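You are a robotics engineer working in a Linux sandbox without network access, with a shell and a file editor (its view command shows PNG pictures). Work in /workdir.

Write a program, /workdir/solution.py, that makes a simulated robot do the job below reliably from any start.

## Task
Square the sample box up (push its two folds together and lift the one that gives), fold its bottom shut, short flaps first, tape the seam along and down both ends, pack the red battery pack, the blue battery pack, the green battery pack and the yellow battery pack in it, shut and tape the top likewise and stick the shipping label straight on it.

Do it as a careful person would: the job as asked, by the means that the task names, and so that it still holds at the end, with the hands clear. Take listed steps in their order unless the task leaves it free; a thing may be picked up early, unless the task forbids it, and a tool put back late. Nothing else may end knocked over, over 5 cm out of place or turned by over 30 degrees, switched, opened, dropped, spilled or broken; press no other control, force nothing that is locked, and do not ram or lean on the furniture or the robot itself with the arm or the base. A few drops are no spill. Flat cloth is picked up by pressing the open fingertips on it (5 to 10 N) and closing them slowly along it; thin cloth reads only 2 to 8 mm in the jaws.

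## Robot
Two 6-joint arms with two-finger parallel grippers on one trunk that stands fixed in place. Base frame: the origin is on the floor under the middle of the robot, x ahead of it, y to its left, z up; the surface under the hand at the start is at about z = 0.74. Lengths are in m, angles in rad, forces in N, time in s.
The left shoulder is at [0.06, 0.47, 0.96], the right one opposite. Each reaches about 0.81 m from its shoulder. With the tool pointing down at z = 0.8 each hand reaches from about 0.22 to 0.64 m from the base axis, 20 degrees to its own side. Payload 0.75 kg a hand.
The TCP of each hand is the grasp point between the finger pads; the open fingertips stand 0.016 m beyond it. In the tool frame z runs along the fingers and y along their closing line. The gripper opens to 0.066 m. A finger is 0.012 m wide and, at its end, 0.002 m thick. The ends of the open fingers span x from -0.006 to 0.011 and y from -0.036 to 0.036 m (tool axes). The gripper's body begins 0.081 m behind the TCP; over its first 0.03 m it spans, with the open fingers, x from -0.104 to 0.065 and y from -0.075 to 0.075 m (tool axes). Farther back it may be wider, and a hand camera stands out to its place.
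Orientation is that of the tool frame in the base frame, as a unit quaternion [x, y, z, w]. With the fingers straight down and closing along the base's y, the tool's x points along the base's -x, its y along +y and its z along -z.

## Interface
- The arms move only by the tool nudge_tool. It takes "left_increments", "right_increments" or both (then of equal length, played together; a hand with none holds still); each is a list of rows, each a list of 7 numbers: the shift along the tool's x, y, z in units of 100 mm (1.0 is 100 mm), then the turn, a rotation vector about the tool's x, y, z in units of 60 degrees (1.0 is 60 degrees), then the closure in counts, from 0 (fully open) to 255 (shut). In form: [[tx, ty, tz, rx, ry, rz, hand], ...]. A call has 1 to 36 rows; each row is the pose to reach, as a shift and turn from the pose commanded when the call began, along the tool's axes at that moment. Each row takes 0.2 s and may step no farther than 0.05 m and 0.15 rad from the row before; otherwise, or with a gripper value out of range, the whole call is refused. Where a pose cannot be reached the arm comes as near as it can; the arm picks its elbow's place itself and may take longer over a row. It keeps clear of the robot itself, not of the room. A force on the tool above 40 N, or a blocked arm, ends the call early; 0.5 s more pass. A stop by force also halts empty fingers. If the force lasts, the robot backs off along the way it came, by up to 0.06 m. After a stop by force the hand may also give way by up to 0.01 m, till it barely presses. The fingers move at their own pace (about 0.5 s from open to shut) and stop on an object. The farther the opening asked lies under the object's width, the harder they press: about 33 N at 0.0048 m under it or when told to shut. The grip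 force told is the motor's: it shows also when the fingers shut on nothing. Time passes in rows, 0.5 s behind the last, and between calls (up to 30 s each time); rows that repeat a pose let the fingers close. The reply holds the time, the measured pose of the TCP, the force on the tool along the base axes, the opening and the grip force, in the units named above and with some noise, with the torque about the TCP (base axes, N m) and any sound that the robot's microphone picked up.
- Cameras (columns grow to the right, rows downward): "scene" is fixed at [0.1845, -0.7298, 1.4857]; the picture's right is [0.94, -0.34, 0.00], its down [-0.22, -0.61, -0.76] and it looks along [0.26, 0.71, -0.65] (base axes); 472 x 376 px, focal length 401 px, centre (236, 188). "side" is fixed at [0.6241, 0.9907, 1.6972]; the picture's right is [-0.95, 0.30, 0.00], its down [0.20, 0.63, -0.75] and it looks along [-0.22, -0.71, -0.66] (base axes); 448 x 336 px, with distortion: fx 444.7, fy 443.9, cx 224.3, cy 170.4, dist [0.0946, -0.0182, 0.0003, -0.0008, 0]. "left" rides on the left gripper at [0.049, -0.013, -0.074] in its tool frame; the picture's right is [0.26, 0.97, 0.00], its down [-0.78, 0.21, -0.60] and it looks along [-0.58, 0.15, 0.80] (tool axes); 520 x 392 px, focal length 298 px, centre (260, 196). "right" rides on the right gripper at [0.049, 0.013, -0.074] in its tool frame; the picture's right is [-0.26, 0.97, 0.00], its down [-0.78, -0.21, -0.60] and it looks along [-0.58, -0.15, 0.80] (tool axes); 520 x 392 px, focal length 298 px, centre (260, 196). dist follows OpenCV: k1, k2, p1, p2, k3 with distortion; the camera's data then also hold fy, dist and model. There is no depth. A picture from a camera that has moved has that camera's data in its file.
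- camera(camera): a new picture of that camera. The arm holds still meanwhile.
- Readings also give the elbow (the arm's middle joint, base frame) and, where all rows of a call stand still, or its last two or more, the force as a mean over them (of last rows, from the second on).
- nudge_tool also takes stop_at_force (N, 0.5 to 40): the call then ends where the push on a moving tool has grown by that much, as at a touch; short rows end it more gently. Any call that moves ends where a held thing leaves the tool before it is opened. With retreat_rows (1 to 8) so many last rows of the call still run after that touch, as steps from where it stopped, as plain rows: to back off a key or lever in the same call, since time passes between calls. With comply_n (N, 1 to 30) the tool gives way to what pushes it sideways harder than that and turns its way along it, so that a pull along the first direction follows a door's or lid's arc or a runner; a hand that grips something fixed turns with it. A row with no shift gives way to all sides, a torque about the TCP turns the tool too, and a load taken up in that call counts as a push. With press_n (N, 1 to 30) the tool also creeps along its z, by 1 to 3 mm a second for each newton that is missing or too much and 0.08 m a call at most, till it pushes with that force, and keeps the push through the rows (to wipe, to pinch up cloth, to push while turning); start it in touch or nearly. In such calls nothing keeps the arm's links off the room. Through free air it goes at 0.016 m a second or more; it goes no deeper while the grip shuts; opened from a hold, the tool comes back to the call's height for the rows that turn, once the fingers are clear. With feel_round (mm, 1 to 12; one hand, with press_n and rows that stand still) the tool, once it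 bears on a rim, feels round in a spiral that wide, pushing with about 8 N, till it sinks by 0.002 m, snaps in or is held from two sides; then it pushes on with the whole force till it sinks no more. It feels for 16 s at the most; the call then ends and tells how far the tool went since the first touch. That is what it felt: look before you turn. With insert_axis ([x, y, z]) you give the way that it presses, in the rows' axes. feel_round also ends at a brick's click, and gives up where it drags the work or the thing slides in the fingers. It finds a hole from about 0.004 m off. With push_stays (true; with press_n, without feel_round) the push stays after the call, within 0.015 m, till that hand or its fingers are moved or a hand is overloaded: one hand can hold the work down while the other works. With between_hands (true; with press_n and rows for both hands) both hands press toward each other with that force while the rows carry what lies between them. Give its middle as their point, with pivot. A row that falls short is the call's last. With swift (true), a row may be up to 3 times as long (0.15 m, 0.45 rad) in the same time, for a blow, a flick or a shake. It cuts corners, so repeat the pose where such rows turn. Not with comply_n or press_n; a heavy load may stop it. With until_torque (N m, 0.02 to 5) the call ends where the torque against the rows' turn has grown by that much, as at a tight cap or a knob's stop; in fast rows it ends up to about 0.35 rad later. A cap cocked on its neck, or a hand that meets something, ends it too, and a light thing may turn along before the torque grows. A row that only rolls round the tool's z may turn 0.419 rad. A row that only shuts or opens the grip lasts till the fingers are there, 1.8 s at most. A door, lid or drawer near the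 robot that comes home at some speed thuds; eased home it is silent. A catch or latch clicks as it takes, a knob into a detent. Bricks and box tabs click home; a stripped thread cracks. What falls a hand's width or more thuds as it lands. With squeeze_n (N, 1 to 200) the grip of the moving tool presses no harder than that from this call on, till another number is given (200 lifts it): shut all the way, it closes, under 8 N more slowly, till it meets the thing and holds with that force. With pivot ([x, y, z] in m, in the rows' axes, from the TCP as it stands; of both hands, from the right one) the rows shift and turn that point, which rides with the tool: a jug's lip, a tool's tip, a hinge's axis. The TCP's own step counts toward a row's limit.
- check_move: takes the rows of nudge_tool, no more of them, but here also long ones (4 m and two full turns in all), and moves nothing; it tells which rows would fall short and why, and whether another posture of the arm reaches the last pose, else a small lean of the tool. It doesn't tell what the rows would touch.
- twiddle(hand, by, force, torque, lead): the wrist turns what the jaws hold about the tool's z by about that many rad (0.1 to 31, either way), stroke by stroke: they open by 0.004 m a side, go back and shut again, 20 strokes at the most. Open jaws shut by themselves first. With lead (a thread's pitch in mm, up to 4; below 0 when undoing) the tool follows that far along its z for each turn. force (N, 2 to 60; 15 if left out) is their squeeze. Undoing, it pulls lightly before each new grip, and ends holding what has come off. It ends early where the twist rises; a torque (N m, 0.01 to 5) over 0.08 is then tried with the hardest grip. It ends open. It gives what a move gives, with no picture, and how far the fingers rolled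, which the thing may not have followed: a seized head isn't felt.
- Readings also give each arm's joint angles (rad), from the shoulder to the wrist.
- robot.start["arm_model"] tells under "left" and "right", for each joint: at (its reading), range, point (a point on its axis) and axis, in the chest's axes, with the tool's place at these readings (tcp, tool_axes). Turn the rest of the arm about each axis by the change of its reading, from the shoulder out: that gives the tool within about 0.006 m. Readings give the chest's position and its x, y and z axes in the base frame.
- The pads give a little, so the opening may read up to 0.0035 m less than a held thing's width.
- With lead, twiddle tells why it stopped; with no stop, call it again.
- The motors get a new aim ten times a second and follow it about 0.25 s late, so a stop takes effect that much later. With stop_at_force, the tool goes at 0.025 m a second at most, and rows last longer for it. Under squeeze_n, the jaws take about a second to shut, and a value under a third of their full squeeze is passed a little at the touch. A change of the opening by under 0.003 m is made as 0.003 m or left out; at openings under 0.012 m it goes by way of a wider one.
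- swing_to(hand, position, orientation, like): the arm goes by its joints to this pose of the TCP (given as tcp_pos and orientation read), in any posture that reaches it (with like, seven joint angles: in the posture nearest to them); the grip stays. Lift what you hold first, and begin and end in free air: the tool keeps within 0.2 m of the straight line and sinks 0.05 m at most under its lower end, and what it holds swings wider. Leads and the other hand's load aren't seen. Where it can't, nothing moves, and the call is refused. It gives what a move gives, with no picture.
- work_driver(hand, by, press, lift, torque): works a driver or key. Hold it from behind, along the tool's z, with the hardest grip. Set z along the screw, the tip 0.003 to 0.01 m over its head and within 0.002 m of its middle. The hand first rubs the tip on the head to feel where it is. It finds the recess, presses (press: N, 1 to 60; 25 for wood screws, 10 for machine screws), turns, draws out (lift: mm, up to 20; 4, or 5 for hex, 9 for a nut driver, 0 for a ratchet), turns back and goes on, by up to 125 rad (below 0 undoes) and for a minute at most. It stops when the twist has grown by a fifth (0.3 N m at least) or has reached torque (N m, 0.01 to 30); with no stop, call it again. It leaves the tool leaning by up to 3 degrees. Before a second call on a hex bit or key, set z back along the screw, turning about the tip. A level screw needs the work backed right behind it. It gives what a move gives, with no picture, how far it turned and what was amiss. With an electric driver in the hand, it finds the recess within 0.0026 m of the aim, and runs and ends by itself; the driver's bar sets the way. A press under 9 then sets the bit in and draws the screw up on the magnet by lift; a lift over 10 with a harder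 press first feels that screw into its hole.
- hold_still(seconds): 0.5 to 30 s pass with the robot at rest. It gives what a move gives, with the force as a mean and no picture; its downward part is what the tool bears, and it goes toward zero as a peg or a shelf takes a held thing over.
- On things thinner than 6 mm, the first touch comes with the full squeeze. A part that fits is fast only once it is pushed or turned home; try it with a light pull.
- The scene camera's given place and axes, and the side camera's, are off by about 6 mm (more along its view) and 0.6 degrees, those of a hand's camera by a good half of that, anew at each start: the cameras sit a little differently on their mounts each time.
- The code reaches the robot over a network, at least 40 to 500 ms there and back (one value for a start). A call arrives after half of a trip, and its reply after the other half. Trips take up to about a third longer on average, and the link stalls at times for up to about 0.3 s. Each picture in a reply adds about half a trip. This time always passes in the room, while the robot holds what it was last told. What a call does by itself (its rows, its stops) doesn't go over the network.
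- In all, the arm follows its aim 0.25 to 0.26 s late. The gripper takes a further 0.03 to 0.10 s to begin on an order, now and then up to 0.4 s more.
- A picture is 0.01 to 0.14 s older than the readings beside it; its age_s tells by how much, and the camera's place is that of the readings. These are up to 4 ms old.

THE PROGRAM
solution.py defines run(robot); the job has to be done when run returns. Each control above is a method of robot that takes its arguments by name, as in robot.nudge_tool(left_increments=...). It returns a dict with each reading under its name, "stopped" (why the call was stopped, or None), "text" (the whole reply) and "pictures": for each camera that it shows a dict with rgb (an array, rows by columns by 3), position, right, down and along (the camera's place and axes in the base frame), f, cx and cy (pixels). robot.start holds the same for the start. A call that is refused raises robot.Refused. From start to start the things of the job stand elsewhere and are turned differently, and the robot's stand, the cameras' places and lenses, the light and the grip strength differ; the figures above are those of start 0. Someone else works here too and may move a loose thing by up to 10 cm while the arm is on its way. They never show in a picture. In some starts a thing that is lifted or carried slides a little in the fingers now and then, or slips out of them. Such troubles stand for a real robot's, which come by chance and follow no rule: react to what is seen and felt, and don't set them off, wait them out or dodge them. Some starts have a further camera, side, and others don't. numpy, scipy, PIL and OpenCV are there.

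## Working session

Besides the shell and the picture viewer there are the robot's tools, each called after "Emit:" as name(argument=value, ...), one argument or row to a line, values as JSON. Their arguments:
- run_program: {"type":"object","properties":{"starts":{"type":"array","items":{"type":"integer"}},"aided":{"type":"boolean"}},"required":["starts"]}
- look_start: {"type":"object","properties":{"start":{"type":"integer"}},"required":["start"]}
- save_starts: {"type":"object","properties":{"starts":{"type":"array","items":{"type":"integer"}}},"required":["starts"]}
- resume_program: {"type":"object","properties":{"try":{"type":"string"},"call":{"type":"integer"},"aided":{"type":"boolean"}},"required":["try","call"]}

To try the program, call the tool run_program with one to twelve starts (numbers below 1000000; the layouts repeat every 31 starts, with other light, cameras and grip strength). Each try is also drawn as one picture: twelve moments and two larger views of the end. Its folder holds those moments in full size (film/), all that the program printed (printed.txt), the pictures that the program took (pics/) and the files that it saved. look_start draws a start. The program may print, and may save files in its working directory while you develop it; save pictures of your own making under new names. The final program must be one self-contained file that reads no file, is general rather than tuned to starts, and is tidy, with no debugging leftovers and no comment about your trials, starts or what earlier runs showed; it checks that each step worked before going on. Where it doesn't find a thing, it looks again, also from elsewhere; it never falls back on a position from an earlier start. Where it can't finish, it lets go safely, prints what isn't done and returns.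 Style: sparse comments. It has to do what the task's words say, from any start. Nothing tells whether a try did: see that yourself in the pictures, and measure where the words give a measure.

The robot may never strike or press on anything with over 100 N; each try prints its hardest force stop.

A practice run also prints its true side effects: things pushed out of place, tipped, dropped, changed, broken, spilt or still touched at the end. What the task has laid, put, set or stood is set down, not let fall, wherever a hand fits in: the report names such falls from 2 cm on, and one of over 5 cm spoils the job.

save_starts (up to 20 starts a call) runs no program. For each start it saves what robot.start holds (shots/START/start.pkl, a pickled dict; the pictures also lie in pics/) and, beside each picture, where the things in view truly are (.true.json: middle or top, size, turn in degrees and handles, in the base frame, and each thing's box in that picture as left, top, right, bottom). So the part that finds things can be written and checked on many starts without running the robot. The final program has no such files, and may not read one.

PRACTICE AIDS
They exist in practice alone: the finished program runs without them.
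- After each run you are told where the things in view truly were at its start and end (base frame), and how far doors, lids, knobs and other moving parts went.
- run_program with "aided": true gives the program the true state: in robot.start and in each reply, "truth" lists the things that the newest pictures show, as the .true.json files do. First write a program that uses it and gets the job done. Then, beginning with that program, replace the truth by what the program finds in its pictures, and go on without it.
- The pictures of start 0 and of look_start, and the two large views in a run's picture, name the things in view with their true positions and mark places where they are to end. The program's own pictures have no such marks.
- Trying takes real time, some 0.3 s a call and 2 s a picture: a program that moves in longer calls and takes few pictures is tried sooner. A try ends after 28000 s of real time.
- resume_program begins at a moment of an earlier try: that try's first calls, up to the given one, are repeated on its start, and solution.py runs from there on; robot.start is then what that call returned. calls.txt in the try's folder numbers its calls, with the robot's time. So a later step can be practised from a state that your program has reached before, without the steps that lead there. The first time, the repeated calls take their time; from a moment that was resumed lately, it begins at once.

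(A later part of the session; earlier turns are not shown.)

Emit:
run_program(
  starts=[0,5,11,13,14,15,16,17,21,22,23,26],
  aided=true,
)

```text
start 0: the program ran to its end; ended at 1818 s after 635 calls; force stops 0; side effects: spare tape was pushed out of place; picture: runs/052_start0/film.png
truly, at the start (base frame, m): sample box middle [0.406, -0.097, 0.742], turned -71.0 degrees; battery pack middle [0.334, 0.134, 0.75], turned 167.0 degrees; sample box inside top [0.368, -0.11, 0.818], turned -71.0 degrees; battery pack middle [0.301, 0.311, 0.75], turned -67.0 degrees; battery pack middle [0.473, 0.112, 0.75], turned 18.0 degrees; battery pack middle [0.46, 0.237, 0.75], turned 10.0 degrees; shipping label middle [0.607, 0.198, 0.815], turned -85.0 degrees; sample box left bottom flap middle [0.319, -0.09, 0.748], turned to 0.0 degrees (shut 90.0, open 0.0); sample box front bottom flap middle [0.327, -0.124, 0.742], turned to 0.0 degrees (shut 90.0, open 0.0); sample box left wall middle [0.395, -0.064, 0.748], turned to 2.0 degrees (shut 90.0, open 0.0); sample box left top flap middle [0.47, -0.038, 0.748], turned to 0.0 degrees (shut 90.0, open 0.0); clipboard middle [0.5, 0.375, 0.746], turned -88.0 degrees; sample box back bottom flap middle [0.375, -0.266, 0.751], turned to 0.0 degrees (shut 90.0, open 0.0); sample box front top flap middle [0.485, -0.07, 0.742], turned to 0.0 degrees (shut 90.0, open 0.0); sample box back wall middle [0.454, -0.239, 0.751], turned to 178.0 degrees (shut 90.0, open 0.0); label feeder middle [0.633, 0.2, 0.777], turned -85.0 degrees
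truly, at the end (base frame, m): sample box middle [0.364, -0.117, 0.861], turned 0.0 degrees; battery pack middle [0.313, 0.421, 0.75], turned -179.0 degrees; sample box inside top [0.364, -0.04, 0.901], turned 0.0 degrees; battery pack middle [0.301, 0.311, 0.75], turned -67.0 degrees; battery pack middle [0.342, 0.211, 0.75], turned 0.0 degrees; battery pack middle [0.46, 0.237, 0.75], turned 10.0 degrees; shipping label middle [0.607, 0.198, 0.815], turned -85.0 degrees; sample box front bottom flap middle [0.364, -0.079, 0.907], turned to 90.3 degrees (shut 90.0, open 0.0); sample box left bottom flap middle [0.293, -0.042, 0.902], turned to 91.5 degrees (shut 90.0, open 0.0); sample box right bottom flap middle [0.441, -0.039, 0.902], turned to 91.9 degrees (shut 90.0, open 0.0); clipboard middle [0.5, 0.375, 0.746], turned -88.0 degrees; red tape gun middle [0.484, -0.571, 0.767], turned -166.0 degrees; sample box back wall middle [0.37, 0.036, 0.861], turned to 92.5 degrees (shut 90.0, open 0.0); sample box left wall middle [0.255, -0.04, 0.861], turned to 87.5 degrees (shut 90.0, open 0.0); sample box front top flap middle [0.364, -0.117, 0.778], turned to 0.5 degrees (shut 90.0, open 0.0); sample box back bottom flap middle [0.37, -0.002, 0.907], turned to 90.3 degrees (shut 90.0, open 0.0)
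truly, parts that move: sample box left bottom flap turns from 90 (shut) to 0 (open) degrees: 0 at the start, 0 to 152.9 on the way, 91.5 at the end; sample box front bottom flap turns from 90 (shut) to 0 (open) degrees: 0 at the start, -0.5 to 90.4 on the way, 90.3 at the end; sample box left wall turns from 90 (shut) to 0 (open) degrees: 2 at the start, 2 to 135 on the way, 87.5 at the end; sample box left top flap turns from 90 (shut) to 0 (open) degrees: 0 at the start, 0 to 0 on the way, 0 at the end; sample box back bottom flap turns from 90 (shut) to 0 (open) degrees: 0 at the start, 0 to 90.4 on the way, 90.3 at the end; sample box front top flap turns from 90 (shut) to 0 (open) degrees: 0 at the start, -0.2 to 1.5 on the way, 0.5 at the end; sample box back wall turns from 90 (shut) to 0 (open) degrees: 178 at the start, 45 to 178 on the way, 92.5 at the end; sample box back top flap turns from 90 (shut) to 0 (open) degrees: 0 at the start, 0 to 2.4 on the way, 2 at the end
['== 9 tape the bottom [264] t=734']
trouble: the tape does not hold the seam and both ends
trouble: stopped in row 35 (right hand): the held thing left the tool; the commanded pose is now the measured one
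trouble: the gun is not to be seen
FAILED Trouble('four attempts have failed') [('attempt', 1162)]

start 5: the program ran to its end; ended at 1607 s after 593 calls; force stops 0; side effects: none; picture: runs/052_start5/film.png
truly, at the start (base frame, m): sample box middle [0.492, -0.083, 0.742], turned -98.0 degrees; battery pack middle [0.354, 0.109, 0.75], turned -11.0 degrees; sample box inside top [0.453, -0.077, 0.818], turned -98.0 degrees; battery pack middle [0.34, 0.229, 0.75], turned 91.0 degrees; battery pack middle [0.474, 0.12, 0.75], turned 104.0 degrees; battery pack middle [0.5, 0.24, 0.75], turned -4.0 degrees; shipping label middle [0.6, 0.119, 0.815], turned -89.0 degrees; sample box front bottom flap middle [0.409, -0.071, 0.742], turned to 0.0 degrees (shut 90.0, open 0.0); sample box left bottom flap middle [0.418, -0.037, 0.748], turned to 0.0 degrees (shut 90.0, open 0.0); sample box back bottom flap middle [0.388, -0.22, 0.751], turned to 0.0 degrees (shut 90.0, open 0.0); clipboard middle [0.5, 0.375, 0.746], turned -88.0 degrees; sample box right bottom flap middle [0.387, -0.255, 0.744], turned to -0.0 degrees (shut 90.0, open 0.0); sample box left wall middle [0.497, -0.048, 0.748], turned to 2.0 degrees (shut 90.0, open 0.0); sample box back wall middle [0.471, -0.231, 0.751], turned to 178.0 degrees (shut 90.0, open 0.0); sample box left top flap middle [0.576, -0.059, 0.748], turned to 0.0 degrees (shut 90.0, open 0.0); sample box front top flap middle [0.575, -0.094, 0.742], turned to 0.0 degrees (shut 90.0, open 0.0)
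truly, at the end (base frame, m): sample box middle [0.367, -0.112, 0.861], turned 0.0 degrees; battery pack middle [0.499, 0.242, 0.77], turned -5.0 degrees; sample box inside top [0.367, -0.035, 0.901], turned 0.0 degrees; battery pack middle [0.34, 0.229, 0.75], turned 91.0 degrees; battery pack middle [0.292, 0.329, 0.75], turned 60.0 degrees; battery pack middle [0.501, 0.24, 0.75], turned -4.0 degrees; shipping label middle [0.6, 0.119, 0.815], turned -89.0 degrees; sample box front bottom flap middle [0.367, -0.074, 0.907], turned to 90.2 degrees (shut 90.0, open 0.0); red tape gun middle [0.284, -0.508, 0.769], turned -82.0 degrees; sample box left bottom flap middle [0.296, -0.037, 0.902], turned to 91.4 degrees (shut 90.0, open 0.0); clipboard middle [0.5, 0.375, 0.746], turned -88.0 degrees; sample box right bottom flap middle [0.444, -0.033, 0.903], turned to 90.0 degrees (shut 90.0, open 0.0); sample box back wall middle [0.373, 0.042, 0.861], turned to 92.6 degrees (shut 90.0, open 0.0); sample box left wall middle [0.258, -0.035, 0.861], turned to 87.4 degrees (shut 90.0, open 0.0); sample box front top flap middle [0.367, -0.112, 0.778], turned to -0.1 degrees (shut 90.0, open 0.0); sample box back bottom flap middle [0.373, 0.004, 0.907], turned to 90.3 degrees (shut 90.0, open 0.0)
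truly, parts that move: sample box front bottom flap turns from 90 (shut) to 0 (open) degrees: 0 at the start, 0 to 90.4 on the way, 90.2 at the end; sample box left bottom flap turns from 90 (shut) to 0 (open) degrees: 0 at the start, 0 to 153.7 on the way, 91.4 at the end; sample box back bottom flap turns from 90 (shut) to 0 (open) degrees: 0 at the start, 0 to 90.3 on the way, 90.3 at the end; sample box right bottom flap turns from 90 (shut) to 0 (open) degrees: -0 at the start, -0 to 151.4 on the way, 90 at the end; sample box left wall turns from 90 (shut) to 0 (open) degrees: 2 at the start, 2 to 135 on the way, 87.4 at the end; sample box back wall turns from 90 (shut) to 0 (open) degrees: 178 at the start, 45 to 178 on the way, 92.6 at the end; sample box left top flap turns from 90 (shut) to 0 (open) degrees: 0 at the start, 0 to 0 on the way, 0 at the end; sample box front top flap turns from 90 (shut) to 0 (open) degrees: 0 at the start, -0.1 to 1.6 on the way, -0.1 at the end
['== 9 tape the bottom [294] t=763']
trouble: the tape does not hold the seam and both ends
trouble: stopped in row 33 (right hand): the held thing left the tool; the commanded pose is now the measured one
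trouble: the gun is out of reach
FAILED Trouble('four attempts have failed') [('attempt', 1162)]

start 11: the program ran to its end; ended at 2314 s after 1000 calls; force stops 1, the hardest at 44 N; side effects: none; picture: runs/052_start11/film.png
truly, at the start (base frame, m): sample box middle [0.315, -0.154, 0.742], turned -93.0 degrees; battery pack middle [0.324, 0.073, 0.75], turned -158.0 degrees; sample box inside top [0.275, -0.152, 0.818], turned -93.0 degrees; battery pack middle [0.319, 0.192, 0.75], turned 10.0 degrees; battery pack middle [0.441, 0.086, 0.75], turned -77.0 degrees; battery pack middle [0.571, -0.013, 0.75], turned -128.0 degrees; shipping label middle [0.562, 0.13, 0.815], turned -70.0 degrees; sample box left top flap middle [0.396, -0.123, 0.748], turned to 0.0 degrees (shut 90.0, open 0.0); sample box front top flap middle [0.398, -0.159, 0.742], turned to 0.0 degrees (shut 90.0, open 0.0); sample box left wall middle [0.317, -0.119, 0.748], turned to 2.0 degrees (shut 90.0, open 0.0); sample box back top flap middle [0.39, -0.308, 0.751], turned to 0.0 degrees (shut 90.0, open 0.0); sample box back wall middle [0.307, -0.304, 0.751], turned to 178.0 degrees (shut 90.0, open 0.0); label feeder middle [0.586, 0.139, 0.777], turned -70.0 degrees; sample box left bottom flap middle [0.237, -0.115, 0.748], turned to 0.0 degrees (shut 90.0, open 0.0); sample box front bottom flap middle [0.231, -0.15, 0.742], turned to 0.0 degrees (shut 90.0, open 0.0); sample box right top flap middle [0.385, -0.343, 0.744], turned to -0.0 degrees (shut 90.0, open 0.0)
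truly, at the end (base frame, m): sample box middle [0.37, -0.104, 0.787], turned 180.0 degrees; shipping label middle [0.562, 0.13, 0.815], turned -70.0 degrees; red tape gun middle [0.284, -0.374, 0.786], turned -114.0 degrees; clipboard middle [0.45, 0.325, 0.746], turned -88.0 degrees; sample box front top flap middle [0.37, -0.066, 0.833], turned to 90.3 degrees (shut 90.0, open 0.0)
truly, parts that move: sample box left top flap turns from 90 (shut) to 0 (open) degrees: 0 at the start, 0 to 153.1 on the way, 91 at the end; sample box front top flap turns from 90 (shut) to 0 (open) degrees: 0 at the start, -85.2 to 90.4 on the way, 90.3 at the end; sample box left wall turns from 90 (shut) to 0 (open) degrees: 2 at the start, 2 to 135 on the way, 88.6 at the end; sample box back top flap turns from 90 (shut) to 0 (open) degrees: 0 at the start, -85.6 to 90.4 on the way, 90.3 at the end; sample box back wall turns from 90 (shut) to 0 (open) degrees: 178 at the start, 45 to 178 on the way, 91.4 at the end; sample box left bottom flap turns from 90 (shut) to 0 (open) degrees: 0 at the start, 0 to 151 on the way, 89.7 at the end; sample box front bottom flap turns from 90 (shut) to 0 (open) degrees: 0 at the start, -0.6 to 90.3 on the way, 90 at the end; sample box right top flap turns from 90 (shut) to 0 (open) degrees: -0 at the start, -0 to 144.2 on the way, 90 at the end
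['== 21 tape the top [645] t=1517']
trouble: the gun is not to be seen
trouble: the gun is not to be seen
trouble: the gun is not to be seen
FAILED Trouble('four attempts have failed') [('attempt', 1162)]

start 13: the simulator could not run this start; take another

start 14: the program ran to its end; ended at 1870 s after 726 calls; force stops 0; side effects: none; picture: runs/052_start14/film.png
truly, at the start (base frame, m): sample box middle [0.517, -0.193, 0.742], turned -102.0 degrees; battery pack middle [0.377, 0.0, 0.75], turned 82.0 degrees; sample box inside top [0.478, -0.185, 0.818], turned -102.0 degrees; battery pack middle [0.308, 0.135, 0.75], turned 60.0 degrees; battery pack middle [0.481, 0.006, 0.75], turned -1.0 degrees; battery pack middle [0.446, 0.111, 0.75], turned 10.0 degrees; shipping label middle [0.61, 0.029, 0.815], turned -65.0 degrees; sample box back bottom flap middle [0.403, -0.322, 0.751], turned to 0.0 degrees (shut 90.0, open 0.0); sample box front bottom flap middle [0.435, -0.176, 0.742], turned to 0.0 degrees (shut 90.0, open 0.0); sample box left bottom flap middle [0.446, -0.142, 0.748], turned to 0.0 degrees (shut 90.0, open 0.0); sample box right bottom flap middle [0.4, -0.357, 0.744], turned to -0.0 degrees (shut 90.0, open 0.0); sample box back wall middle [0.485, -0.34, 0.751], turned to 178.0 degrees (shut 90.0, open 0.0); sample box left wall middle [0.524, -0.159, 0.748], turned to 2.0 degrees (shut 90.0, open 0.0); sample box right wall middle [0.478, -0.374, 0.744], turned to 2.0 degrees (shut 90.0, open 0.0); clipboard middle [0.5, 0.275, 0.746], turned -88.0 degrees; sample box back top flap middle [0.567, -0.357, 0.751], turned to 0.0 degrees (shut 90.0, open 0.0)
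truly, at the end (base frame, m): sample box middle [0.369, -0.116, 0.861], turned 0.0 degrees; battery pack middle [0.307, 0.319, 0.77], turned 0.0 degrees; sample box inside top [0.369, -0.039, 0.901], turned 0.0 degrees; battery pack middle [0.308, 0.319, 0.75], turned 0.0 degrees; battery pack middle [0.312, 0.243, 0.77], turned 0.0 degrees; battery pack middle [0.31, 0.247, 0.75], turned 0.0 degrees; shipping label middle [0.61, 0.029, 0.815], turned -65.0 degrees; sample box front bottom flap middle [0.369, -0.078, 0.907], turned to 90.3 degrees (shut 90.0, open 0.0); sample box left bottom flap middle [0.298, -0.04, 0.903], turned to 91.1 degrees (shut 90.0, open 0.0); sample box right bottom flap middle [0.446, -0.037, 0.902], turned to 91.3 degrees (shut 90.0, open 0.0); sample box left wall middle [0.26, -0.039, 0.861], turned to 87.4 degrees (shut 90.0, open 0.0); sample box back wall middle [0.375, 0.038, 0.861], turned to 92.6 degrees (shut 90.0, open 0.0); sample box front top flap middle [0.369, -0.115, 0.778], turned to 0.6 degrees (shut 90.0, open 0.0); clipboard middle [0.5, 0.275, 0.746], turned -88.0 degrees; sample box back bottom flap middle [0.375, 0.0, 0.907], turned to 90.3 degrees (shut 90.0, open 0.0); red tape gun middle [0.521, -0.544, 0.769], turned 4.0 degrees
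truly, parts that move: sample box back bottom flap turns from 90 (shut) to 0 (open) degrees: 0 at the start, 0 to 90.4 on the way, 90.3 at the end; sample box front bottom flap turns from 90 (shut) to 0 (open) degrees: 0 at the start, -0.2 to 90.4 on the way, 90.3 at the end; sample box left bottom flap turns from 90 (shut) to 0 (open) degrees: 0 at the start, 0 to 153.1 on the way, 91.1 at the end; sample box right bottom flap turns from 90 (shut) to 0 (open) degrees: -0 at the start, -0 to 153.9 on the way, 91.3 at the end; sample box back wall turns from 90 (shut) to 0 (open) degrees: 178 at the start, 45 to 178 on the way, 92.6 at the end; sample box left wall turns from 90 (shut) to 0 (open) degrees: 2 at the start, 2 to 135 on the way, 87.4 at the end; sample box right wall turns from 90 (shut) to 0 (open) degrees: 2 at the start, 2 to 135 on the way, 87.4 at the end; sample box back top flap turns from 90 (shut) to 0 (open) degrees: 0 at the start, -0.5 to 2.3 on the way, 1.9 at the end
['== 9 tape the bottom [324] t=791']
trouble: the tape does not hold the seam and both ends
trouble: the tape does not hold the seam and both ends
trouble: the tape does not hold the seam and both ends
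FAILED Trouble('four attempts have failed') [('attempt', 1162)]

start 15: the program ran to its end; ended at 1476 s after 630 calls; force stops 0; side effects: none; picture: runs/052_start15/film.png
truly, at the start (base frame, m): sample box middle [0.489, -0.193, 0.742], turned -79.0 degrees; battery pack middle [0.332, 0.027, 0.75], turned 4.0 degrees; sample box inside top [0.45, -0.2, 0.818], turned -79.0 degrees; battery pack middle [0.327, 0.141, 0.75], turned -8.0 degrees; battery pack middle [0.485, 0.017, 0.75], turned 104.0 degrees; battery pack middle [0.494, 0.123, 0.75], turned 6.0 degrees; shipping label middle [0.618, 0.092, 0.815], turned -79.0 degrees; sample box left bottom flap middle [0.404, -0.173, 0.748], turned to 0.0 degrees (shut 90.0, open 0.0); sample box front bottom flap middle [0.406, -0.208, 0.742], turned to 0.0 degrees (shut 90.0, open 0.0); sample box left wall middle [0.482, -0.159, 0.748], turned to 2.0 degrees (shut 90.0, open 0.0); sample box left top flap middle [0.561, -0.144, 0.748], turned to 0.0 degrees (shut 90.0, open 0.0); sample box back bottom flap middle [0.434, -0.356, 0.751], turned to 0.0 degrees (shut 90.0, open 0.0); sample box front top flap middle [0.571, -0.178, 0.742], turned to 0.0 degrees (shut 90.0, open 0.0); sample box back wall middle [0.516, -0.34, 0.751], turned to 178.0 degrees (shut 90.0, open 0.0); sample box right bottom flap middle [0.444, -0.39, 0.744], turned to -0.0 degrees (shut 90.0, open 0.0); clipboard middle [0.5, 0.275, 0.746], turned -88.0 degrees
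truly, at the end (base frame, m): sample box middle [0.361, -0.114, 0.861], turned 0.0 degrees; battery pack middle [0.333, 0.239, 0.81], turned 91.0 degrees; sample box inside top [0.361, -0.037, 0.901], turned 0.0 degrees; battery pack middle [0.329, 0.239, 0.79], turned -89.0 degrees; battery pack middle [0.329, 0.242, 0.77], turned 91.0 degrees; battery pack middle [0.328, 0.241, 0.75], turned 90.0 degrees; shipping label middle [0.618, 0.092, 0.815], turned -79.0 degrees; red tape gun middle [0.424, -0.346, 0.769], turned 59.0 degrees; sample box front bottom flap middle [0.361, -0.076, 0.907], turned to 90.3 degrees (shut 90.0, open 0.0); sample box left bottom flap middle [0.291, -0.039, 0.903], turned to 90.6 degrees (shut 90.0, open 0.0); sample box right bottom flap middle [0.438, -0.035, 0.903], turned to 91.1 degrees (shut 90.0, open 0.0); sample box back wall middle [0.367, 0.039, 0.861], turned to 92.6 degrees (shut 90.0, open 0.0); sample box left wall middle [0.252, -0.038, 0.861], turned to 87.4 degrees (shut 90.0, open 0.0); sample box front top flap middle [0.361, -0.114, 0.778], turned to 0.6 degrees (shut 90.0, open 0.0); clipboard middle [0.5, 0.275, 0.746], turned -88.0 degrees; sample box back bottom flap middle [0.367, 0.001, 0.907], turned to 90.3 degrees (shut 90.0, open 0.0)
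truly, parts that move: sample box left bottom flap turns from 90 (shut) to 0 (open) degrees: 0 at the start, 0 to 153 on the way, 90.6 at the end; sample box front bottom flap turns from 90 (shut) to 0 (open) degrees: 0 at the start, -1.3 to 90.3 on the way, 90.3 at the end; sample box left wall turns from 90 (shut) to 0 (open) degrees: 2 at the start, 2 to 134.9 on the way, 87.4 at the end; sample box left top flap turns from 90 (shut) to 0 (open) degrees: 0 at the start, 0 to 0 on the way, 0 at the end; sample box back bottom flap turns from 90 (shut) to 0 (open) degrees: 0 at the start, 0 to 90.4 on the way, 90.3 at the end; sample box front top flap turns from 90 (shut) to 0 (open) degrees: 0 at the start, -0.3 to 2.8 on the way, 0.6 at the end; sample box back wall turns from 90 (shut) to 0 (open) degrees: 178 at the start, 45.1 to 178 on the way, 92.6 at the end; sample box right bottom flap turns from 90 (shut) to 0 (open) degrees: -0 at the start, -0 to 153.1 on the way, 91.1 at the end
['== 9 tape the bottom [357] t=806']
trouble: stopped in row 13 (right hand): the held thing left the tool; the commanded pose is now the measured one
trouble: the tape does not hold the seam and both ends
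trouble: stopped in row 9 (right hand): the held thing left the tool; the commanded pose is now the measured one
FAILED Trouble('four attempts have failed') [('attempt', 1162)]

start 16: the program ran to its end; ended at 1801 s after 755 calls; force stops 0; side effects: none; picture: runs/052_start16/film.png
truly, at the start (base frame, m): battery pack middle [0.333, 0.008, 0.75], turned 3.0 degrees; sample box inside top [0.505, -0.19, 0.818], turned -87.0 degrees; battery pack middle [0.302, -0.135, 0.75], turned -64.0 degrees; battery pack middle [0.467, 0.024, 0.75], turned 4.0 degrees; battery pack middle [0.473, 0.109, 0.75], turned 8.0 degrees; shipping label middle [0.59, 0.066, 0.815], turned -90.0 degrees; sample box left bottom flap middle [0.463, -0.157, 0.748], turned to 0.0 degrees (shut 90.0, open 0.0); sample box front bottom flap middle [0.461, -0.193, 0.742], turned to 0.0 degrees (shut 90.0, open 0.0); sample box left wall middle [0.542, -0.152, 0.748], turned to 2.0 degrees (shut 90.0, open 0.0); sample box back bottom flap middle [0.47, -0.342, 0.751], turned to 0.0 degrees (shut 90.0, open 0.0); sample box right bottom flap middle [0.476, -0.377, 0.744], turned to -0.0 degrees (shut 90.0, open 0.0); sample box back wall middle [0.553, -0.337, 0.751], turned to 178.0 degrees (shut 90.0, open 0.0); sample box left top flap middle [0.622, -0.148, 0.748], turned to 0.0 degrees (shut 90.0, open 0.0); sample box front top flap middle [0.628, -0.182, 0.742], turned to 0.0 degrees (shut 90.0, open 0.0); clipboard middle [0.5, 0.275, 0.746], turned -88.0 degrees; label feeder middle [0.616, 0.066, 0.777], turned -90.0 degrees
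truly, at the end (base frame, m): sample box middle [0.356, -0.121, 0.861], turned 0.0 degrees; battery pack middle [0.302, 0.299, 0.77], turned 30.0 degrees; sample box inside top [0.356, -0.044, 0.901], turned 0.0 degrees; battery pack middle [0.301, 0.298, 0.75], turned -150.0 degrees; battery pack middle [0.32, 0.193, 0.77], turned 89.0 degrees; battery pack middle [0.319, 0.196, 0.75], turned 89.0 degrees; shipping label middle [0.59, 0.066, 0.815], turned -90.0 degrees; sample box front bottom flap middle [0.356, -0.083, 0.907], turned to 90.3 degrees (shut 90.0, open 0.0); sample box left bottom flap middle [0.286, -0.045, 0.903], turned to 90.9 degrees (shut 90.0, open 0.0); sample box right bottom flap middle [0.433, -0.043, 0.902], turned to 91.1 degrees (shut 90.0, open 0.0); sample box left wall middle [0.248, -0.043, 0.861], turned to 87.4 degrees (shut 90.0, open 0.0); sample box front top flap middle [0.356, -0.12, 0.778], turned to 1.1 degrees (shut 90.0, open 0.0); sample box back bottom flap middle [0.363, -0.006, 0.907], turned to 90.3 degrees (shut 90.0, open 0.0); sample box back wall middle [0.363, 0.033, 0.861], turned to 92.6 degrees (shut 90.0, open 0.0); clipboard middle [0.5, 0.275, 0.746], turned -88.0 degrees
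truly, parts that move: sample box left bottom flap turns from 90 (shut) to 0 (open) degrees: 0 at the start, 0 to 153.6 on the way, 90.9 at the end; sample box front bottom flap turns from 90 (shut) to 0 (open) degrees: 0 at the start, -0.3 to 90.4 on the way, 90.3 at the end; sample box left wall turns from 90 (shut) to 0 (open) degrees: 2 at the start, 2 to 134.6 on the way, 87.4 at the end; sample box back bottom flap turns from 90 (shut) to 0 (open) degrees: 0 at the start, 0 to 90.4 on the way, 90.3 at the end; sample box right bottom flap turns from 90 (shut) to 0 (open) degrees: -0 at the start, -0 to 153.6 on the way, 91.1 at the end; sample box back wall turns from 90 (shut) to 0 (open) degrees: 178 at the start, 45.4 to 178 on the way, 92.6 at the end; sample box left top flap turns from 90 (shut) to 0 (open) degrees: 0 at the start, 0 to 0 on the way, 0 at the end; sample box front top flap turns from 90 (shut) to 0 (open) degrees: 0 at the start, -1.4 to 1.3 on the way, 1.1 at the end
['== 9 tape the bottom [344] t=769']
trouble: the tape does not hold the seam and both ends
trouble: the tape does not hold the seam and both ends
trouble: the tape does not hold the seam and both ends
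FAILED Trouble('four attempts have failed') [('attempt', 1162)]

start 17: the program ran to its end; ended at 1500 s after 577 calls; force stops 0; side effects: none; picture: runs/052_start17/film.png
truly, at the start (base frame, m): sample box middle [0.409, -0.066, 0.742], turned -87.0 degrees; battery pack middle [0.412, 0.116, 0.75], turned -28.0 degrees; sample box inside top [0.37, -0.068, 0.818], turned -87.0 degrees; battery pack middle [0.297, 0.239, 0.75], turned -73.0 degrees; battery pack middle [0.619, -0.056, 0.75], turned 66.0 degrees; battery pack middle [0.525, 0.123, 0.75], turned 87.0 degrees; shipping label middle [0.634, 0.095, 0.815], turned -88.0 degrees; sample box back bottom flap middle [0.333, -0.22, 0.751], turned to 0.0 degrees (shut 90.0, open 0.0); sample box front bottom flap middle [0.325, -0.07, 0.742], turned to 0.0 degrees (shut 90.0, open 0.0); sample box left bottom flap middle [0.328, -0.035, 0.748], turned to 0.0 degrees (shut 90.0, open 0.0); sample box back wall middle [0.416, -0.216, 0.751], turned to 178.0 degrees (shut 90.0, open 0.0); sample box right bottom flap middle [0.338, -0.255, 0.744], turned to -0.0 degrees (shut 90.0, open 0.0); sample box left wall middle [0.407, -0.031, 0.748], turned to 2.0 degrees (shut 90.0, open 0.0); clipboard middle [0.5, 0.325, 0.746], turned -88.0 degrees; sample box right wall middle [0.418, -0.251, 0.744], turned to 2.0 degrees (shut 90.0, open 0.0); sample box left top flap middle [0.487, -0.027, 0.748], turned to 0.0 degrees (shut 90.0, open 0.0)
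truly, at the end (base frame, m): sample box middle [0.24, -0.071, 0.854], turned 80.0 degrees; battery pack middle [0.535, 0.195, 0.75], turned -1.0 degrees; battery pack middle [0.297, 0.239, 0.75], turned -73.0 degrees; battery pack middle [0.564, -0.207, 0.75], turned 90.0 degrees; battery pack middle [0.307, 0.355, 0.75], turned 0.0 degrees; shipping label middle [0.634, 0.095, 0.815], turned -88.0 degrees; sample box front top flap middle [0.322, -0.085, 0.854], turned to 1.4 degrees (shut 90.0, open 0.0); sample box right top flap middle [0.333, -0.005, 0.965], turned to 0.0 degrees (shut 90.0, open 0.0); sample box back wall middle [0.267, 0.08, 0.853], turned to 92.6 degrees (shut 90.0, open 0.0); sample box right wall middle [0.254, 0.009, 0.965], turned to 87.4 degrees (shut 90.0, open 0.0); sample box back top flap middle [0.35, 0.064, 0.853], turned to 1.4 degrees (shut 90.0, open 0.0); sample box right bottom flap middle [0.213, 0.016, 0.927], turned to 89.7 degrees (shut 90.0, open 0.0); clipboard middle [0.5, 0.325, 0.746], turned -88.0 degrees; red tape gun middle [0.519, -0.478, 0.769], turned 4.0 degrees; sample box back bottom flap middle [0.215, 0.05, 0.855], turned to 89.7 degrees (shut 90.0, open 0.0)
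truly, parts that move: sample box back bottom flap turns from 90 (shut) to 0 (open) degrees: 0 at the start, 0 to 90.3 on the way, 89.7 at the end; sample box front bottom flap turns from 90 (shut) to 0 (open) degrees: 0 at the start, 0 to 90.3 on the way, 90 at the end; sample box left bottom flap turns from 90 (shut) to 0 (open) degrees: 0 at the start, 0 to 152.7 on the way, 89.7 at the end; sample box back wall turns from 90 (shut) to 0 (open) degrees: 178 at the start, 45 to 178 on the way, 92.6 at the end; sample box right bottom flap turns from 90 (shut) to 0 (open) degrees: -0 at the start, -0 to 153.3 on the way, 89.7 at the end; sample box left wall turns from 90 (shut) to 0 (open) degrees: 2 at the start, 2 to 135 on the way, 87.4 at the end; sample box right wall turns from 90 (shut) to 0 (open) degrees: 2 at the start, 2 to 135 on the way, 87.4 at the end; sample box left top flap turns from 90 (shut) to 0 (open) degrees: 0 at the start, 0 to 2.3 on the way, 1.3 at the end
['== 12 set the box upright [457] t=1095']
trouble: the box did not turn over
trouble: the box did not turn over
trouble: the box did not turn over
FAILED Trouble('four attempts have failed') [('attempt', 1162)]

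start 21: the simulator could not run this start; take another

start 22: the program ran to its end; ended at 924 s after 373 calls; force stops 0; side effects: none; picture: runs/052_start22/film.png
truly, at the start (base frame, m): sample box middle [0.455, -0.115, 0.742], turned -90.0 degrees; battery pack middle [0.345, 0.037, 0.75], turned 5.0 degrees; sample box inside top [0.415, -0.115, 0.818], turned -90.0 degrees; battery pack middle [0.38, 0.17, 0.75], turned -3.0 degrees; battery pack middle [0.486, 0.078, 0.75], turned -18.0 degrees; battery pack middle [0.525, 0.175, 0.75], turned 4.0 degrees; shipping label middle [0.66, 0.12, 0.815], turned -90.0 degrees; sample box left bottom flap middle [0.375, -0.08, 0.748], turned to 0.0 degrees (shut 90.0, open 0.0); sample box front bottom flap middle [0.371, -0.115, 0.742], turned to 0.0 degrees (shut 90.0, open 0.0); sample box back bottom flap middle [0.371, -0.265, 0.751], turned to 0.0 degrees (shut 90.0, open 0.0); sample box left wall middle [0.455, -0.08, 0.748], turned to 2.0 degrees (shut 90.0, open 0.0); clipboard middle [0.55, 0.325, 0.746], turned -88.0 degrees; sample box right bottom flap middle [0.375, -0.3, 0.744], turned to -0.0 degrees (shut 90.0, open 0.0); sample box back wall middle [0.455, -0.265, 0.751], turned to 178.0 degrees (shut 90.0, open 0.0); sample box left top flap middle [0.535, -0.08, 0.748], turned to 0.0 degrees (shut 90.0, open 0.0); sample box right wall middle [0.455, -0.3, 0.744], turned to 2.0 degrees (shut 90.0, open 0.0)
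truly, at the end (base frame, m): sample box middle [0.369, -0.07, 0.742], turned -116.0 degrees; battery pack middle [0.36, 0.254, 0.77], turned 1.0 degrees; battery pack middle [0.355, 0.332, 0.75], turned 1.0 degrees; battery pack middle [0.358, 0.255, 0.75], turned 1.0 degrees; battery pack middle [0.529, 0.196, 0.75], turned 1.0 degrees; shipping label middle [0.66, 0.12, 0.815], turned -90.0 degrees; sample box right top flap middle [0.39, -0.206, 0.818], turned to -1.4 degrees (shut 90.0, open 0.0); sample box right wall middle [0.319, -0.17, 0.819], turned to 89.6 degrees (shut 90.0, open 0.0); sample box back top flap middle [0.444, -0.107, 0.895], turned to -0.0 degrees (shut 90.0, open 0.0); sample box back wall middle [0.368, -0.07, 0.895], turned to 90.4 degrees (shut 90.0, open 0.0); sample box right bottom flap middle [0.248, -0.133, 0.818], turned to 3.1 degrees (shut 90.0, open 0.0); sample box back bottom flap middle [0.293, -0.033, 0.896], turned to -0.9 degrees (shut 90.0, open 0.0); red tape gun middle [0.494, -0.496, 0.769], turned 10.0 degrees; sample box left bottom flap middle [0.346, 0.065, 0.819], turned to 1.0 degrees (shut 90.0, open 0.0)
truly, parts that move: sample box left bottom flap turns from 90 (shut) to 0 (open) degrees: 0 at the start, 0 to 1 on the way, 1 at the end; sample box front bottom flap turns from 90 (shut) to 0 (open) degrees: 0 at the start, 0 to 0.5 on the way, 0.5 at the end; sample box back bottom flap turns from 90 (shut) to 0 (open) degrees: 0 at the start, -0.9 to 0 on the way, -0.9 at the end; sample box left wall turns from 90 (shut) to 0 (open) degrees: 2 at the start, 2 to 135 on the way, 89.6 at the end; sample box right bottom flap turns from 90 (shut) to 0 (open) degrees: -0 at the start, -0 to 3.1 on the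 way, 3.1 at the end; sample box back wall turns from 90 (shut) to 0 (open) degrees: 178 at the start, 45 to 178 on the way, 90.4 at the end; sample box left top flap turns from 90 (shut) to 0 (open) degrees: 0 at the start, 0 to 1.2 on the way, 1.2 at the end; sample box right wall turns from 90 (shut) to 0 (open) degrees: 2 at the start, 2 to 135 on the way, 89.6 at the end
['== 5 stand the box bottom up [338] t=786']
trouble: there is no room to turn the box over
trouble: there is no room to turn the box over
trouble: there is no room to turn the box over
FAILED Trouble('four attempts have failed') [('attempt', 1162)]

start 23: the program ran to its end; ended at 2956 s after 1063 calls; force stops 0; side effects: none; picture: runs/052_start23/film.png
truly, at the start (base frame, m): sample box middle [0.412, -0.223, 0.742], turned -85.0 degrees; battery pack middle [0.336, -0.042, 0.75], turned 148.0 degrees; sample box inside top [0.373, -0.227, 0.818], turned -85.0 degrees; battery pack middle [0.325, 0.076, 0.75], turned 17.0 degrees; battery pack middle [0.47, -0.025, 0.75], turned 85.0 degrees; battery pack middle [0.49, 0.087, 0.75], turned -6.0 degrees; shipping label middle [0.575, -0.09, 0.815], turned -68.0 degrees; sample box back wall middle [0.426, -0.372, 0.751], turned to 178.0 degrees (shut 90.0, open 0.0); sample box back top flap middle [0.509, -0.365, 0.751], turned to 0.0 degrees (shut 90.0, open 0.0); sample box right wall middle [0.429, -0.408, 0.744], turned to 2.0 degrees (shut 90.0, open 0.0); sample box back bottom flap middle [0.342, -0.38, 0.751], turned to 0.0 degrees (shut 90.0, open 0.0); sample box right bottom flap middle [0.349, -0.414, 0.744], turned to -0.0 degrees (shut 90.0, open 0.0); sample box front top flap middle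 [0.496, -0.216, 0.742], turned to 0.0 degrees (shut 90.0, open 0.0); sample box left wall middle [0.409, -0.188, 0.748], turned to 2.0 degrees (shut 90.0, open 0.0); sample box left top flap middle [0.489, -0.181, 0.748], turned to 0.0 degrees (shut 90.0, open 0.0); sample box front bottom flap middle [0.329, -0.231, 0.742], turned to 0.0 degrees (shut 90.0, open 0.0)
truly, at the end (base frame, m): sample box middle [0.382, -0.087, 0.787], turned -178.0 degrees; shipping label middle [0.625, -0.06, 0.815], turned -123.0 degrees; sample box front top flap middle [0.38, -0.049, 0.833], turned to 90.3 degrees (shut 90.0, open 0.0); red tape gun middle [0.496, -0.578, 0.769], turned 17.0 degrees
truly, parts that move: sample box back wall turns from 90 (shut) to 0 (open) degrees: 178 at the start, 45 to 178 on the way, 92.4 at the end; sample box back top flap turns from 90 (shut) to 0 (open) degrees: 0 at the start, -86.1 to 90.4 on the way, 90.3 at the end; sample box right wall turns from 90 (shut) to 0 (open) degrees: 2 at the start, 2 to 135 on the way, 87.6 at the end; sample box back bottom flap turns from 90 (shut) to 0 (open) degrees: 0 at the start, 0 to 90.4 on the way, 90 at the end; sample box right bottom flap turns from 90 (shut) to 0 (open) degrees: -0 at the start, -0 to 153.3 on the way, 89.7 at the end; sample box front top flap turns from 90 (shut) to 0 (open) degrees: 0 at the start, -86.3 to 90.4 on the way, 90.3 at the end; sample box left wall turns from 90 (shut) to 0 (open) degrees: 2 at the start, 2 to 135 on the way, 87.6 at the end; sample box left top flap turns from 90 (shut) to 0 (open) degrees: 0 at the start, 0 to 151.2 on the way, 91.4 at the end
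['== 21 tape the top [703] t=1924']
trouble: the tape does not hold the seam and both ends
trouble: the tape does not hold the seam and both ends
trouble: the box does not come to its place
FAILED Trouble('four attempts have failed') [('attempt', 1162)]

start 26: the program did not end by itself; ended at 154 s after 70 calls; force stops 0; side effects: none; picture: runs/052_start26/film.png
truly, at the start (base frame, m): sample box middle [0.397, -0.19, 0.742], turned -103.0 degrees; battery pack middle [0.598, -0.078, 0.75], turned -54.0 degrees; sample box inside top [0.358, -0.181, 0.818], turned -103.0 degrees; battery pack middle [0.341, 0.122, 0.75], turned 17.0 degrees; battery pack middle [0.391, 0.002, 0.75], turned -160.0 degrees; battery pack middle [0.475, 0.091, 0.75], turned -1.0 degrees; shipping label middle [0.595, 0.091, 0.815], turned -88.0 degrees; sample box left wall middle [0.405, -0.156, 0.748], turned to 2.0 degrees (shut 90.0, open 0.0); sample box left bottom flap middle [0.327, -0.138, 0.748], turned to 0.0 degrees (shut 90.0, open 0.0); sample box front bottom flap middle [0.315, -0.171, 0.742], turned to 0.0 degrees (shut 90.0, open 0.0); sample box back wall middle [0.362, -0.336, 0.751], turned to 178.0 degrees (shut 90.0, open 0.0); sample box back bottom flap middle [0.281, -0.317, 0.751], turned to 0.0 degrees (shut 90.0, open 0.0); sample box left top flap middle [0.483, -0.175, 0.748], turned to 0.0 degrees (shut 90.0, open 0.0); sample box front top flap middle [0.479, -0.21, 0.742], turned to 0.0 degrees (shut 90.0, open 0.0); sample box back top flap middle [0.444, -0.356, 0.751], turned to 0.0 degrees (shut 90.0, open 0.0); sample box right wall middle [0.354, -0.371, 0.744], turned to 2.0 degrees (shut 90.0, open 0.0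)
truly, at the end (base frame, m): sample box middle [0.397, -0.19, 0.742], turned -103.0 degrees; battery pack middle [0.598, -0.078, 0.75], turned -54.0 degrees; sample box inside top [0.358, -0.181, 0.818], turned -103.0 degrees; battery pack middle [0.341, 0.122, 0.75], turned 17.0 degrees; battery pack middle [0.391, 0.002, 0.75], turned -160.0 degrees; battery pack middle [0.475, 0.091, 0.75], turned -1.0 degrees; shipping label middle [0.595, 0.091, 0.815], turned -88.0 degrees; sample box back wall middle [0.362, -0.336, 0.751], turned to 178.0 degrees (shut 90.0, open 0.0); sample box back bottom flap middle [0.281, -0.317, 0.751], turned to 0.0 degrees (shut 90.0, open 0.0); sample box right bottom flap middle [0.277, -0.352, 0.744], turned to -0.0 degrees (shut 90.0, open 0.0); sample box right wall middle [0.354, -0.371, 0.744], turned to 2.0 degrees (shut 90.0, open 0.0); sample box back top flap middle [0.444, -0.356, 0.751], turned to 0.0 degrees (shut 90.0, open 0.0); sample box right top flap middle [0.432, -0.389, 0.744], turned to -0.0 degrees (shut 90.0, open 0.0); red tape gun middle [0.441, -0.574, 0.769], turned 11.0 degrees; sample box front bottom flap middle [0.315, -0.171, 0.742], turned to 0.0 degrees (shut 90.0, open 0.0); clipboard middle [0.5, 0.275, 0.746], turned -88.0 degrees
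truly, parts that move: sample box left wall turns from 90 (shut) to 0 (open) degrees: 2 at the start, 2 to 2 on the way, 2 at the end; sample box left bottom flap turns from 90 (shut) to 0 (open) degrees: 0 at the start, 0 to 0 on the way, 0 at the end; sample box front bottom flap turns from 90 (shut) to 0 (open) degrees: 0 at the start, 0 to 0 on the way, 0 at the end; sample box back wall turns from 90 (shut) to 0 (open) degrees: 178 at the start, 178 to 178 on the way, 178 at the end; sample box back bottom flap turns from 90 (shut) to 0 (open) degrees: 0 at the start, 0 to 0 on the way, 0 at the end; sample box left top flap turns from 90 (shut) to 0 (open) degrees: 0 at the start, 0 to 0 on the way, 0 at the end; sample box front top flap turns from 90 (shut) to 0 (open) degrees: 0 at the start, 0 to 0 on the way, 0 at the end; sample box back top flap turns from 90 (shut) to 0 (open) degrees: 0 at the start, 0 to 0 on the way, 0 at the end
```

```bash
cd /workdir; ls runs/052_start26 runs/052_start13 runs/052_start21 2>&1 | head -30; cat runs/052_start26/printed.txt | tail; tail -5 runs/052_start26/calls.txt; for s in 14 16; do echo "--- $s"; sed -n '/== 9/,$p' runs/052_start$s/out.txt | cut -c1-210 | head -32; done
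```

```text
runs/052_start13:
ck00.pkl
ck01.pkl
pics
printed.txt
solution.py
survey.pkl

runs/052_start21:
ck00.pkl
pics
printed.txt
solution.py

runs/052_start26:
calls.txt
ck00.pkl
film
film.png
pics
printed.txt
solution.py
66 145.4 s camera
67 149.3 s nudge_tool
68 150.9 s nudge_tool
69 151.3 s camera
70 154.1 s nudge_tool
--- 14
== 9 tape the bottom [324] t=791
  [328] gun k=0 looks=1 share 0.90 at 488.2 -534.5 9.0 -0.2 | err -0.9 -0.4 -0.2 -0.2
  [337] near gun True share 0.74 moved -0.0 -1.2 0.2 -0.1
  [348] in hand: roller [ 0.4  0.5 -4.6] turn [0.2 0.9 0.3] true: centre [-1.  1. -2.] handle [-1.  2. -1.]
  [352] near box True share 0.70 moved -1.1 0.4 0.5 0.2
   [392] ['tape:1887', 'lay_strip:1956'] heard: snap
  [410] box k=0 looks=1 share 0.53 at 363.9 -40.9 -0.3 0.0 2.3 80.9 87.7 86.1 89.9 | err 0.2 -0.5 -0.1 -0.7 0.0 -9.4 -2.6 -5.4 -1.4
trouble: the tape does not hold the seam and both ends
  [426] box k=0 looks=1 share 0.54 at 363.9 -40.5 -0.4 0.1 2.4 95.1 88.0 84.3 87.7 | err 0.2 -0.1 -0.2 -0.7 0.1 4.8 -2.3 -7.2 -3.6
  [436] gun k=0 looks=1 share 0.87 at 495.6 -534.8 7.4 0.0 | err -0.5 0.3 0.3 0.0
  [444] near gun True share 0.67 moved -0.9 -1.6 -0.2 -0.1
  [455] in hand: roller [-1.6  0.1 -8.8] turn [0.1 2.  0.3] true: centre [-1.  1. -2.] handle [-0.  2. -1.]
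  [459] near box True share 0.52 moved 0.7 0.1 0.3 0.1
   [498] ['tape:1887', 'lay_strip:1956'] heard: snap
  [515] box k=0 looks=1 share 0.49 at 364.5 -39.7 -0.3 -0.0 2.3 80.8 88.0 83.8 84.7 | err 0.5 -0.4 -0.2 -0.8 -0.1 -9.5 -2.3 -7.6 -6.5
trouble: the tape does not hold the seam and both ends
  [531] box k=0 looks=1 share 0.50 at 364.9 -39.8 -0.2 -0.5 2.6 85.7 61.2 93.3 80.9 | err 0.8 -0.5 -0.1 -1.3 0.2 -4.6 -29.1 1.9 -10.3
  [535] gun k=0 looks=1 share 0.78 at 502.4 -536.6 7.1 0.0 | err -0.6 -0.6 -0.0 0.0
  [543] near gun True share 0.78 moved -0.3 -0.9 -0.3 -0.1
  [554] in hand: roller [-0.7  0.5 -6.8] turn [0.2 1.4 0.4] true: centre [-1.  1. -1.] handle [-0.  2. -2.]
  [558] near box True share 0.55 moved -1.6 0.9 0.0 0.2
   [598] ['tape:1887', 'lay_strip:1956'] heard: snap
  [615] box k=1 looks=1 share 0.51 at 365.0 -39.1 -0.3 -0.1 2.3 91.9 62.4 93.3 81.9 | err 0.5 -0.1 -0.2 -0.9 0.2 1.6 -27.9 1.9 -9.2
trouble: the tape does not hold the seam and both ends
  [631] box k=0 looks=1 share 0.48 at 364.8 -39.2 -0.3 -0.3 2.2 85.2 61.4 93.3 81.6 | err 0.4 -0.2 -0.2 -1.1 0.2 -5.1 -28.9 1.9 -9.5
  [635] gun k=0 looks=1 share 0.84 at 509.4 -540.0 4.5 -0.0 | err -0.7 -1.0 0.3 -0.0
  [644] near gun True share 0.80 moved -0.6 -0.5 -0.5 -0.1
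  [655] in hand: roller [-2.   0.4 -9.6] turn [0.1 2.1 0.4] true: centre [-1.  1. -2.] handle [-0.  2. -2.]
  [659] near box True share 0.54 moved -1.0 0.4 0.3 0.1
   [698] ['tape:1887', 'lay_strip:1956'] heard: snap
  [715] box k=1 looks=1 share 0.53 at 364.9 -38.6 -0.1 -0.3 2.3 95.7 62.5 89.3 81.9 | err 0.4 -0.1 -0.4 -1.0 -0.0 5.4 -27.8 -2.0 -9.2
trouble: the tape does not hold the seam and both ends
--- 16
== 9 tape the bottom [344] t=769
  [348] gun k=0 looks=1 share 0.79 at 514.0 -517.1 0.5 -0.4 | err 0.2 0.2 -0.1 -0.4
  [357] near gun True share 0.63 moved -1.2 -0.9 0.2 0.0
  [368] in hand: roller [-2.1  0.4 -2.1] turn [0.5 0.7 0.3] true: centre [ 0.  1. -2.] handle [ 0.  2. -2.]
  [372] near box True share 0.69 moved -0.7 -0.6 0.6 0.2
   [411] ['tape:1887', 'lay_strip:1956'] heard: snap
  [428] box k=0 looks=1 share 0.58 at 360.5 -37.7 -0.1 0.7 2.4 95.6 90.2 89.1 90.4 | err 0.2 -0.1 -0.3 -0.1 0.1 5.3 -0.1 -2.2 -0.7
trouble: the tape does not hold the seam and both ends
  [444] box k=0 looks=1 share 0.58 at 360.3 -37.7 -0.2 0.8 2.3 95.6 93.7 88.1 88.4 | err 0.0 -0.1 -0.3 0.0 0.1 5.3 3.4 -3.2 -2.7
  [454] gun k=0 looks=1 share 0.86 at 521.4 -514.5 -0.1 0.4 | err -1.3 -0.3 0.3 0.4
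  [462] near gun True share 0.63 moved -0.6 -0.5 0.0 0.0
  [473] in hand: roller [-1.1  0.3 -8.5] turn [0.5 2.8 0.3] true: centre [ 0.  1. -2.] handle [ 1.  1. -0.]
  [477] near box True share 0.57 moved 0.9 0.1 0.3 0.2
   [516] ['tape:1887', 'lay_strip:1956'] heard: snap
  [532] box k=0 looks=1 share 0.53 at 362.0 -39.3 -0.3 0.6 2.4 95.5 89.3 86.5 85.2 | err 0.3 0.1 -0.1 -0.2 0.1 5.2 -1.0 -4.7 -5.9
trouble: the tape does not hold the seam and both ends
  [548] box k=0 looks=1 share 0.52 at 362.2 -39.1 -0.2 0.6 2.3 95.5 69.8 88.2 83.4 | err 0.5 0.2 -0.1 -0.2 0.0 5.2 -20.5 -3.0 -7.7
  [558] gun k=0 looks=1 share 0.89 at 533.2 -514.4 -0.9 0.3 | err -0.5 -0.3 0.5 0.3
  [567] near gun True share 0.59 moved -0.9 -0.3 0.1 0.0
  [575] in hand: roller [-0.6  0.1 -2.6] turn [0.5 0.8 0.2] true: centre [ 0.  1. -2.] handle [ 1.  1. -1.]
  [579] near box True share 0.62 moved 3.0 -0.3 0.5 0.2
   [619] ['tape:1887', 'lay_strip:1956'] heard: snap
  [637] box k=0 looks=1 share 0.56 at 362.9 -40.2 -0.2 0.7 2.3 96.3 90.1 86.6 87.9 | err 0.2 -0.1 -0.3 -0.0 -0.3 6.0 -0.2 -4.6 -3.1
trouble: the tape does not hold the seam and both ends
  [653] box k=0 looks=1 share 0.53 at 362.9 -40.0 -0.2 0.5 2.3 96.3 89.1 88.0 85.3 | err 0.2 0.1 -0.3 -0.3 -0.2 6.0 -1.2 -3.2 -5.7
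  [663] gun k=0 looks=1 share 0.80 at 539.0 -513.5 -1.3 0.5 | err -0.6 -0.4 0.1 0.5
  [672] near gun True share 0.62 moved -0.6 -0.6 0.1 0.0
  [683] in hand: roller [-1.2  0.2 -4.9] turn [0.6 1.6 0.2] true: centre [ 0.  1. -3.] handle [ 1.  2. -1.]
  [687] near box True share 0.56 moved 1.0 -0.5 0.4 0.2
   [726] ['tape:1887', 'lay_strip:1956'] heard: snap
  [744] box k=1 looks=1 share 0.53 at 363.4 -40.0 -0.2 0.6 2.4 96.3 89.3 86.2 83.3 | err 0.2 -0.1 -0.3 -0.1 0.2 6.0 -1.0 -4.9 -7.6
trouble: the tape does not hold the seam and both ends
```

```bash
cd /workdir; free -m; cat /sys/fs/cgroup/memory.max /sys/fs/cgroup/memory.peak /sys/fs/cgroup/memory.events 2>/dev/null; cat runs/052_start13/printed.txt runs/052_start21/printed.txt | tail; cat t33.py
```

```text
               total        used        free      shared  buff/cache   available
Mem:            3984         371        3159          13         682        3612
Swap:              0           0           0
exec(open('lglib.py').read())
ims=[]
for run in sys.argv[1:]:
    L,F=ld(run); fs=[f for f in F if f['name']=='taped']
    for f in fs[:2]:
        v=unpack(f['views'][0][0]); x=f['at']['box']; B=Carton('upright',90 if abs(x[5]-1.5)<1 and f['n']>800 else 0).place(x); top=B[:3,3]+Z*Carton.RIM; a,b=B[:3,0],B[:3,1]
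        end=a*np.sign((v.place[:3,3]-top)@a); corner=top+end*HALF_LENGTH+Z*Carton.BOARD/2
        tone=np.log(cv2.GaussianBlur(v.rgb,(0,0),1)+np.float32(6))
        def depth(line,*offsets):
            points=np.vstack([line+b*y for y in offsets]); values=sample(tone[...,0]-tone[...,2],v.project(points))[v.shows(points)]
            return np.median(values) if len(values)>4 else np.nan
        lines=[corner-np.outer(np.linspace(*span,9),way) for way,span in ((end,(0.01,0.06)),(end,(0.06,0.11)),(Z,(0.014,0.028)))]
        print(run,f['n'],end.round(),[np.round([depth(l,-0.007,-0.0112),depth(l,0.007,0.0112),depth(l,-0.06,-0.045,0.045,0.06)],2).tolist() for l in lines])
        ims.append(draw(v,np.vstack([l+b*y for l in lines for y in (-0.06,-0.045,-0.0112,-0.007,0.007,0.0112,0.045,0.06)]),1))
grid(ims,3)
```

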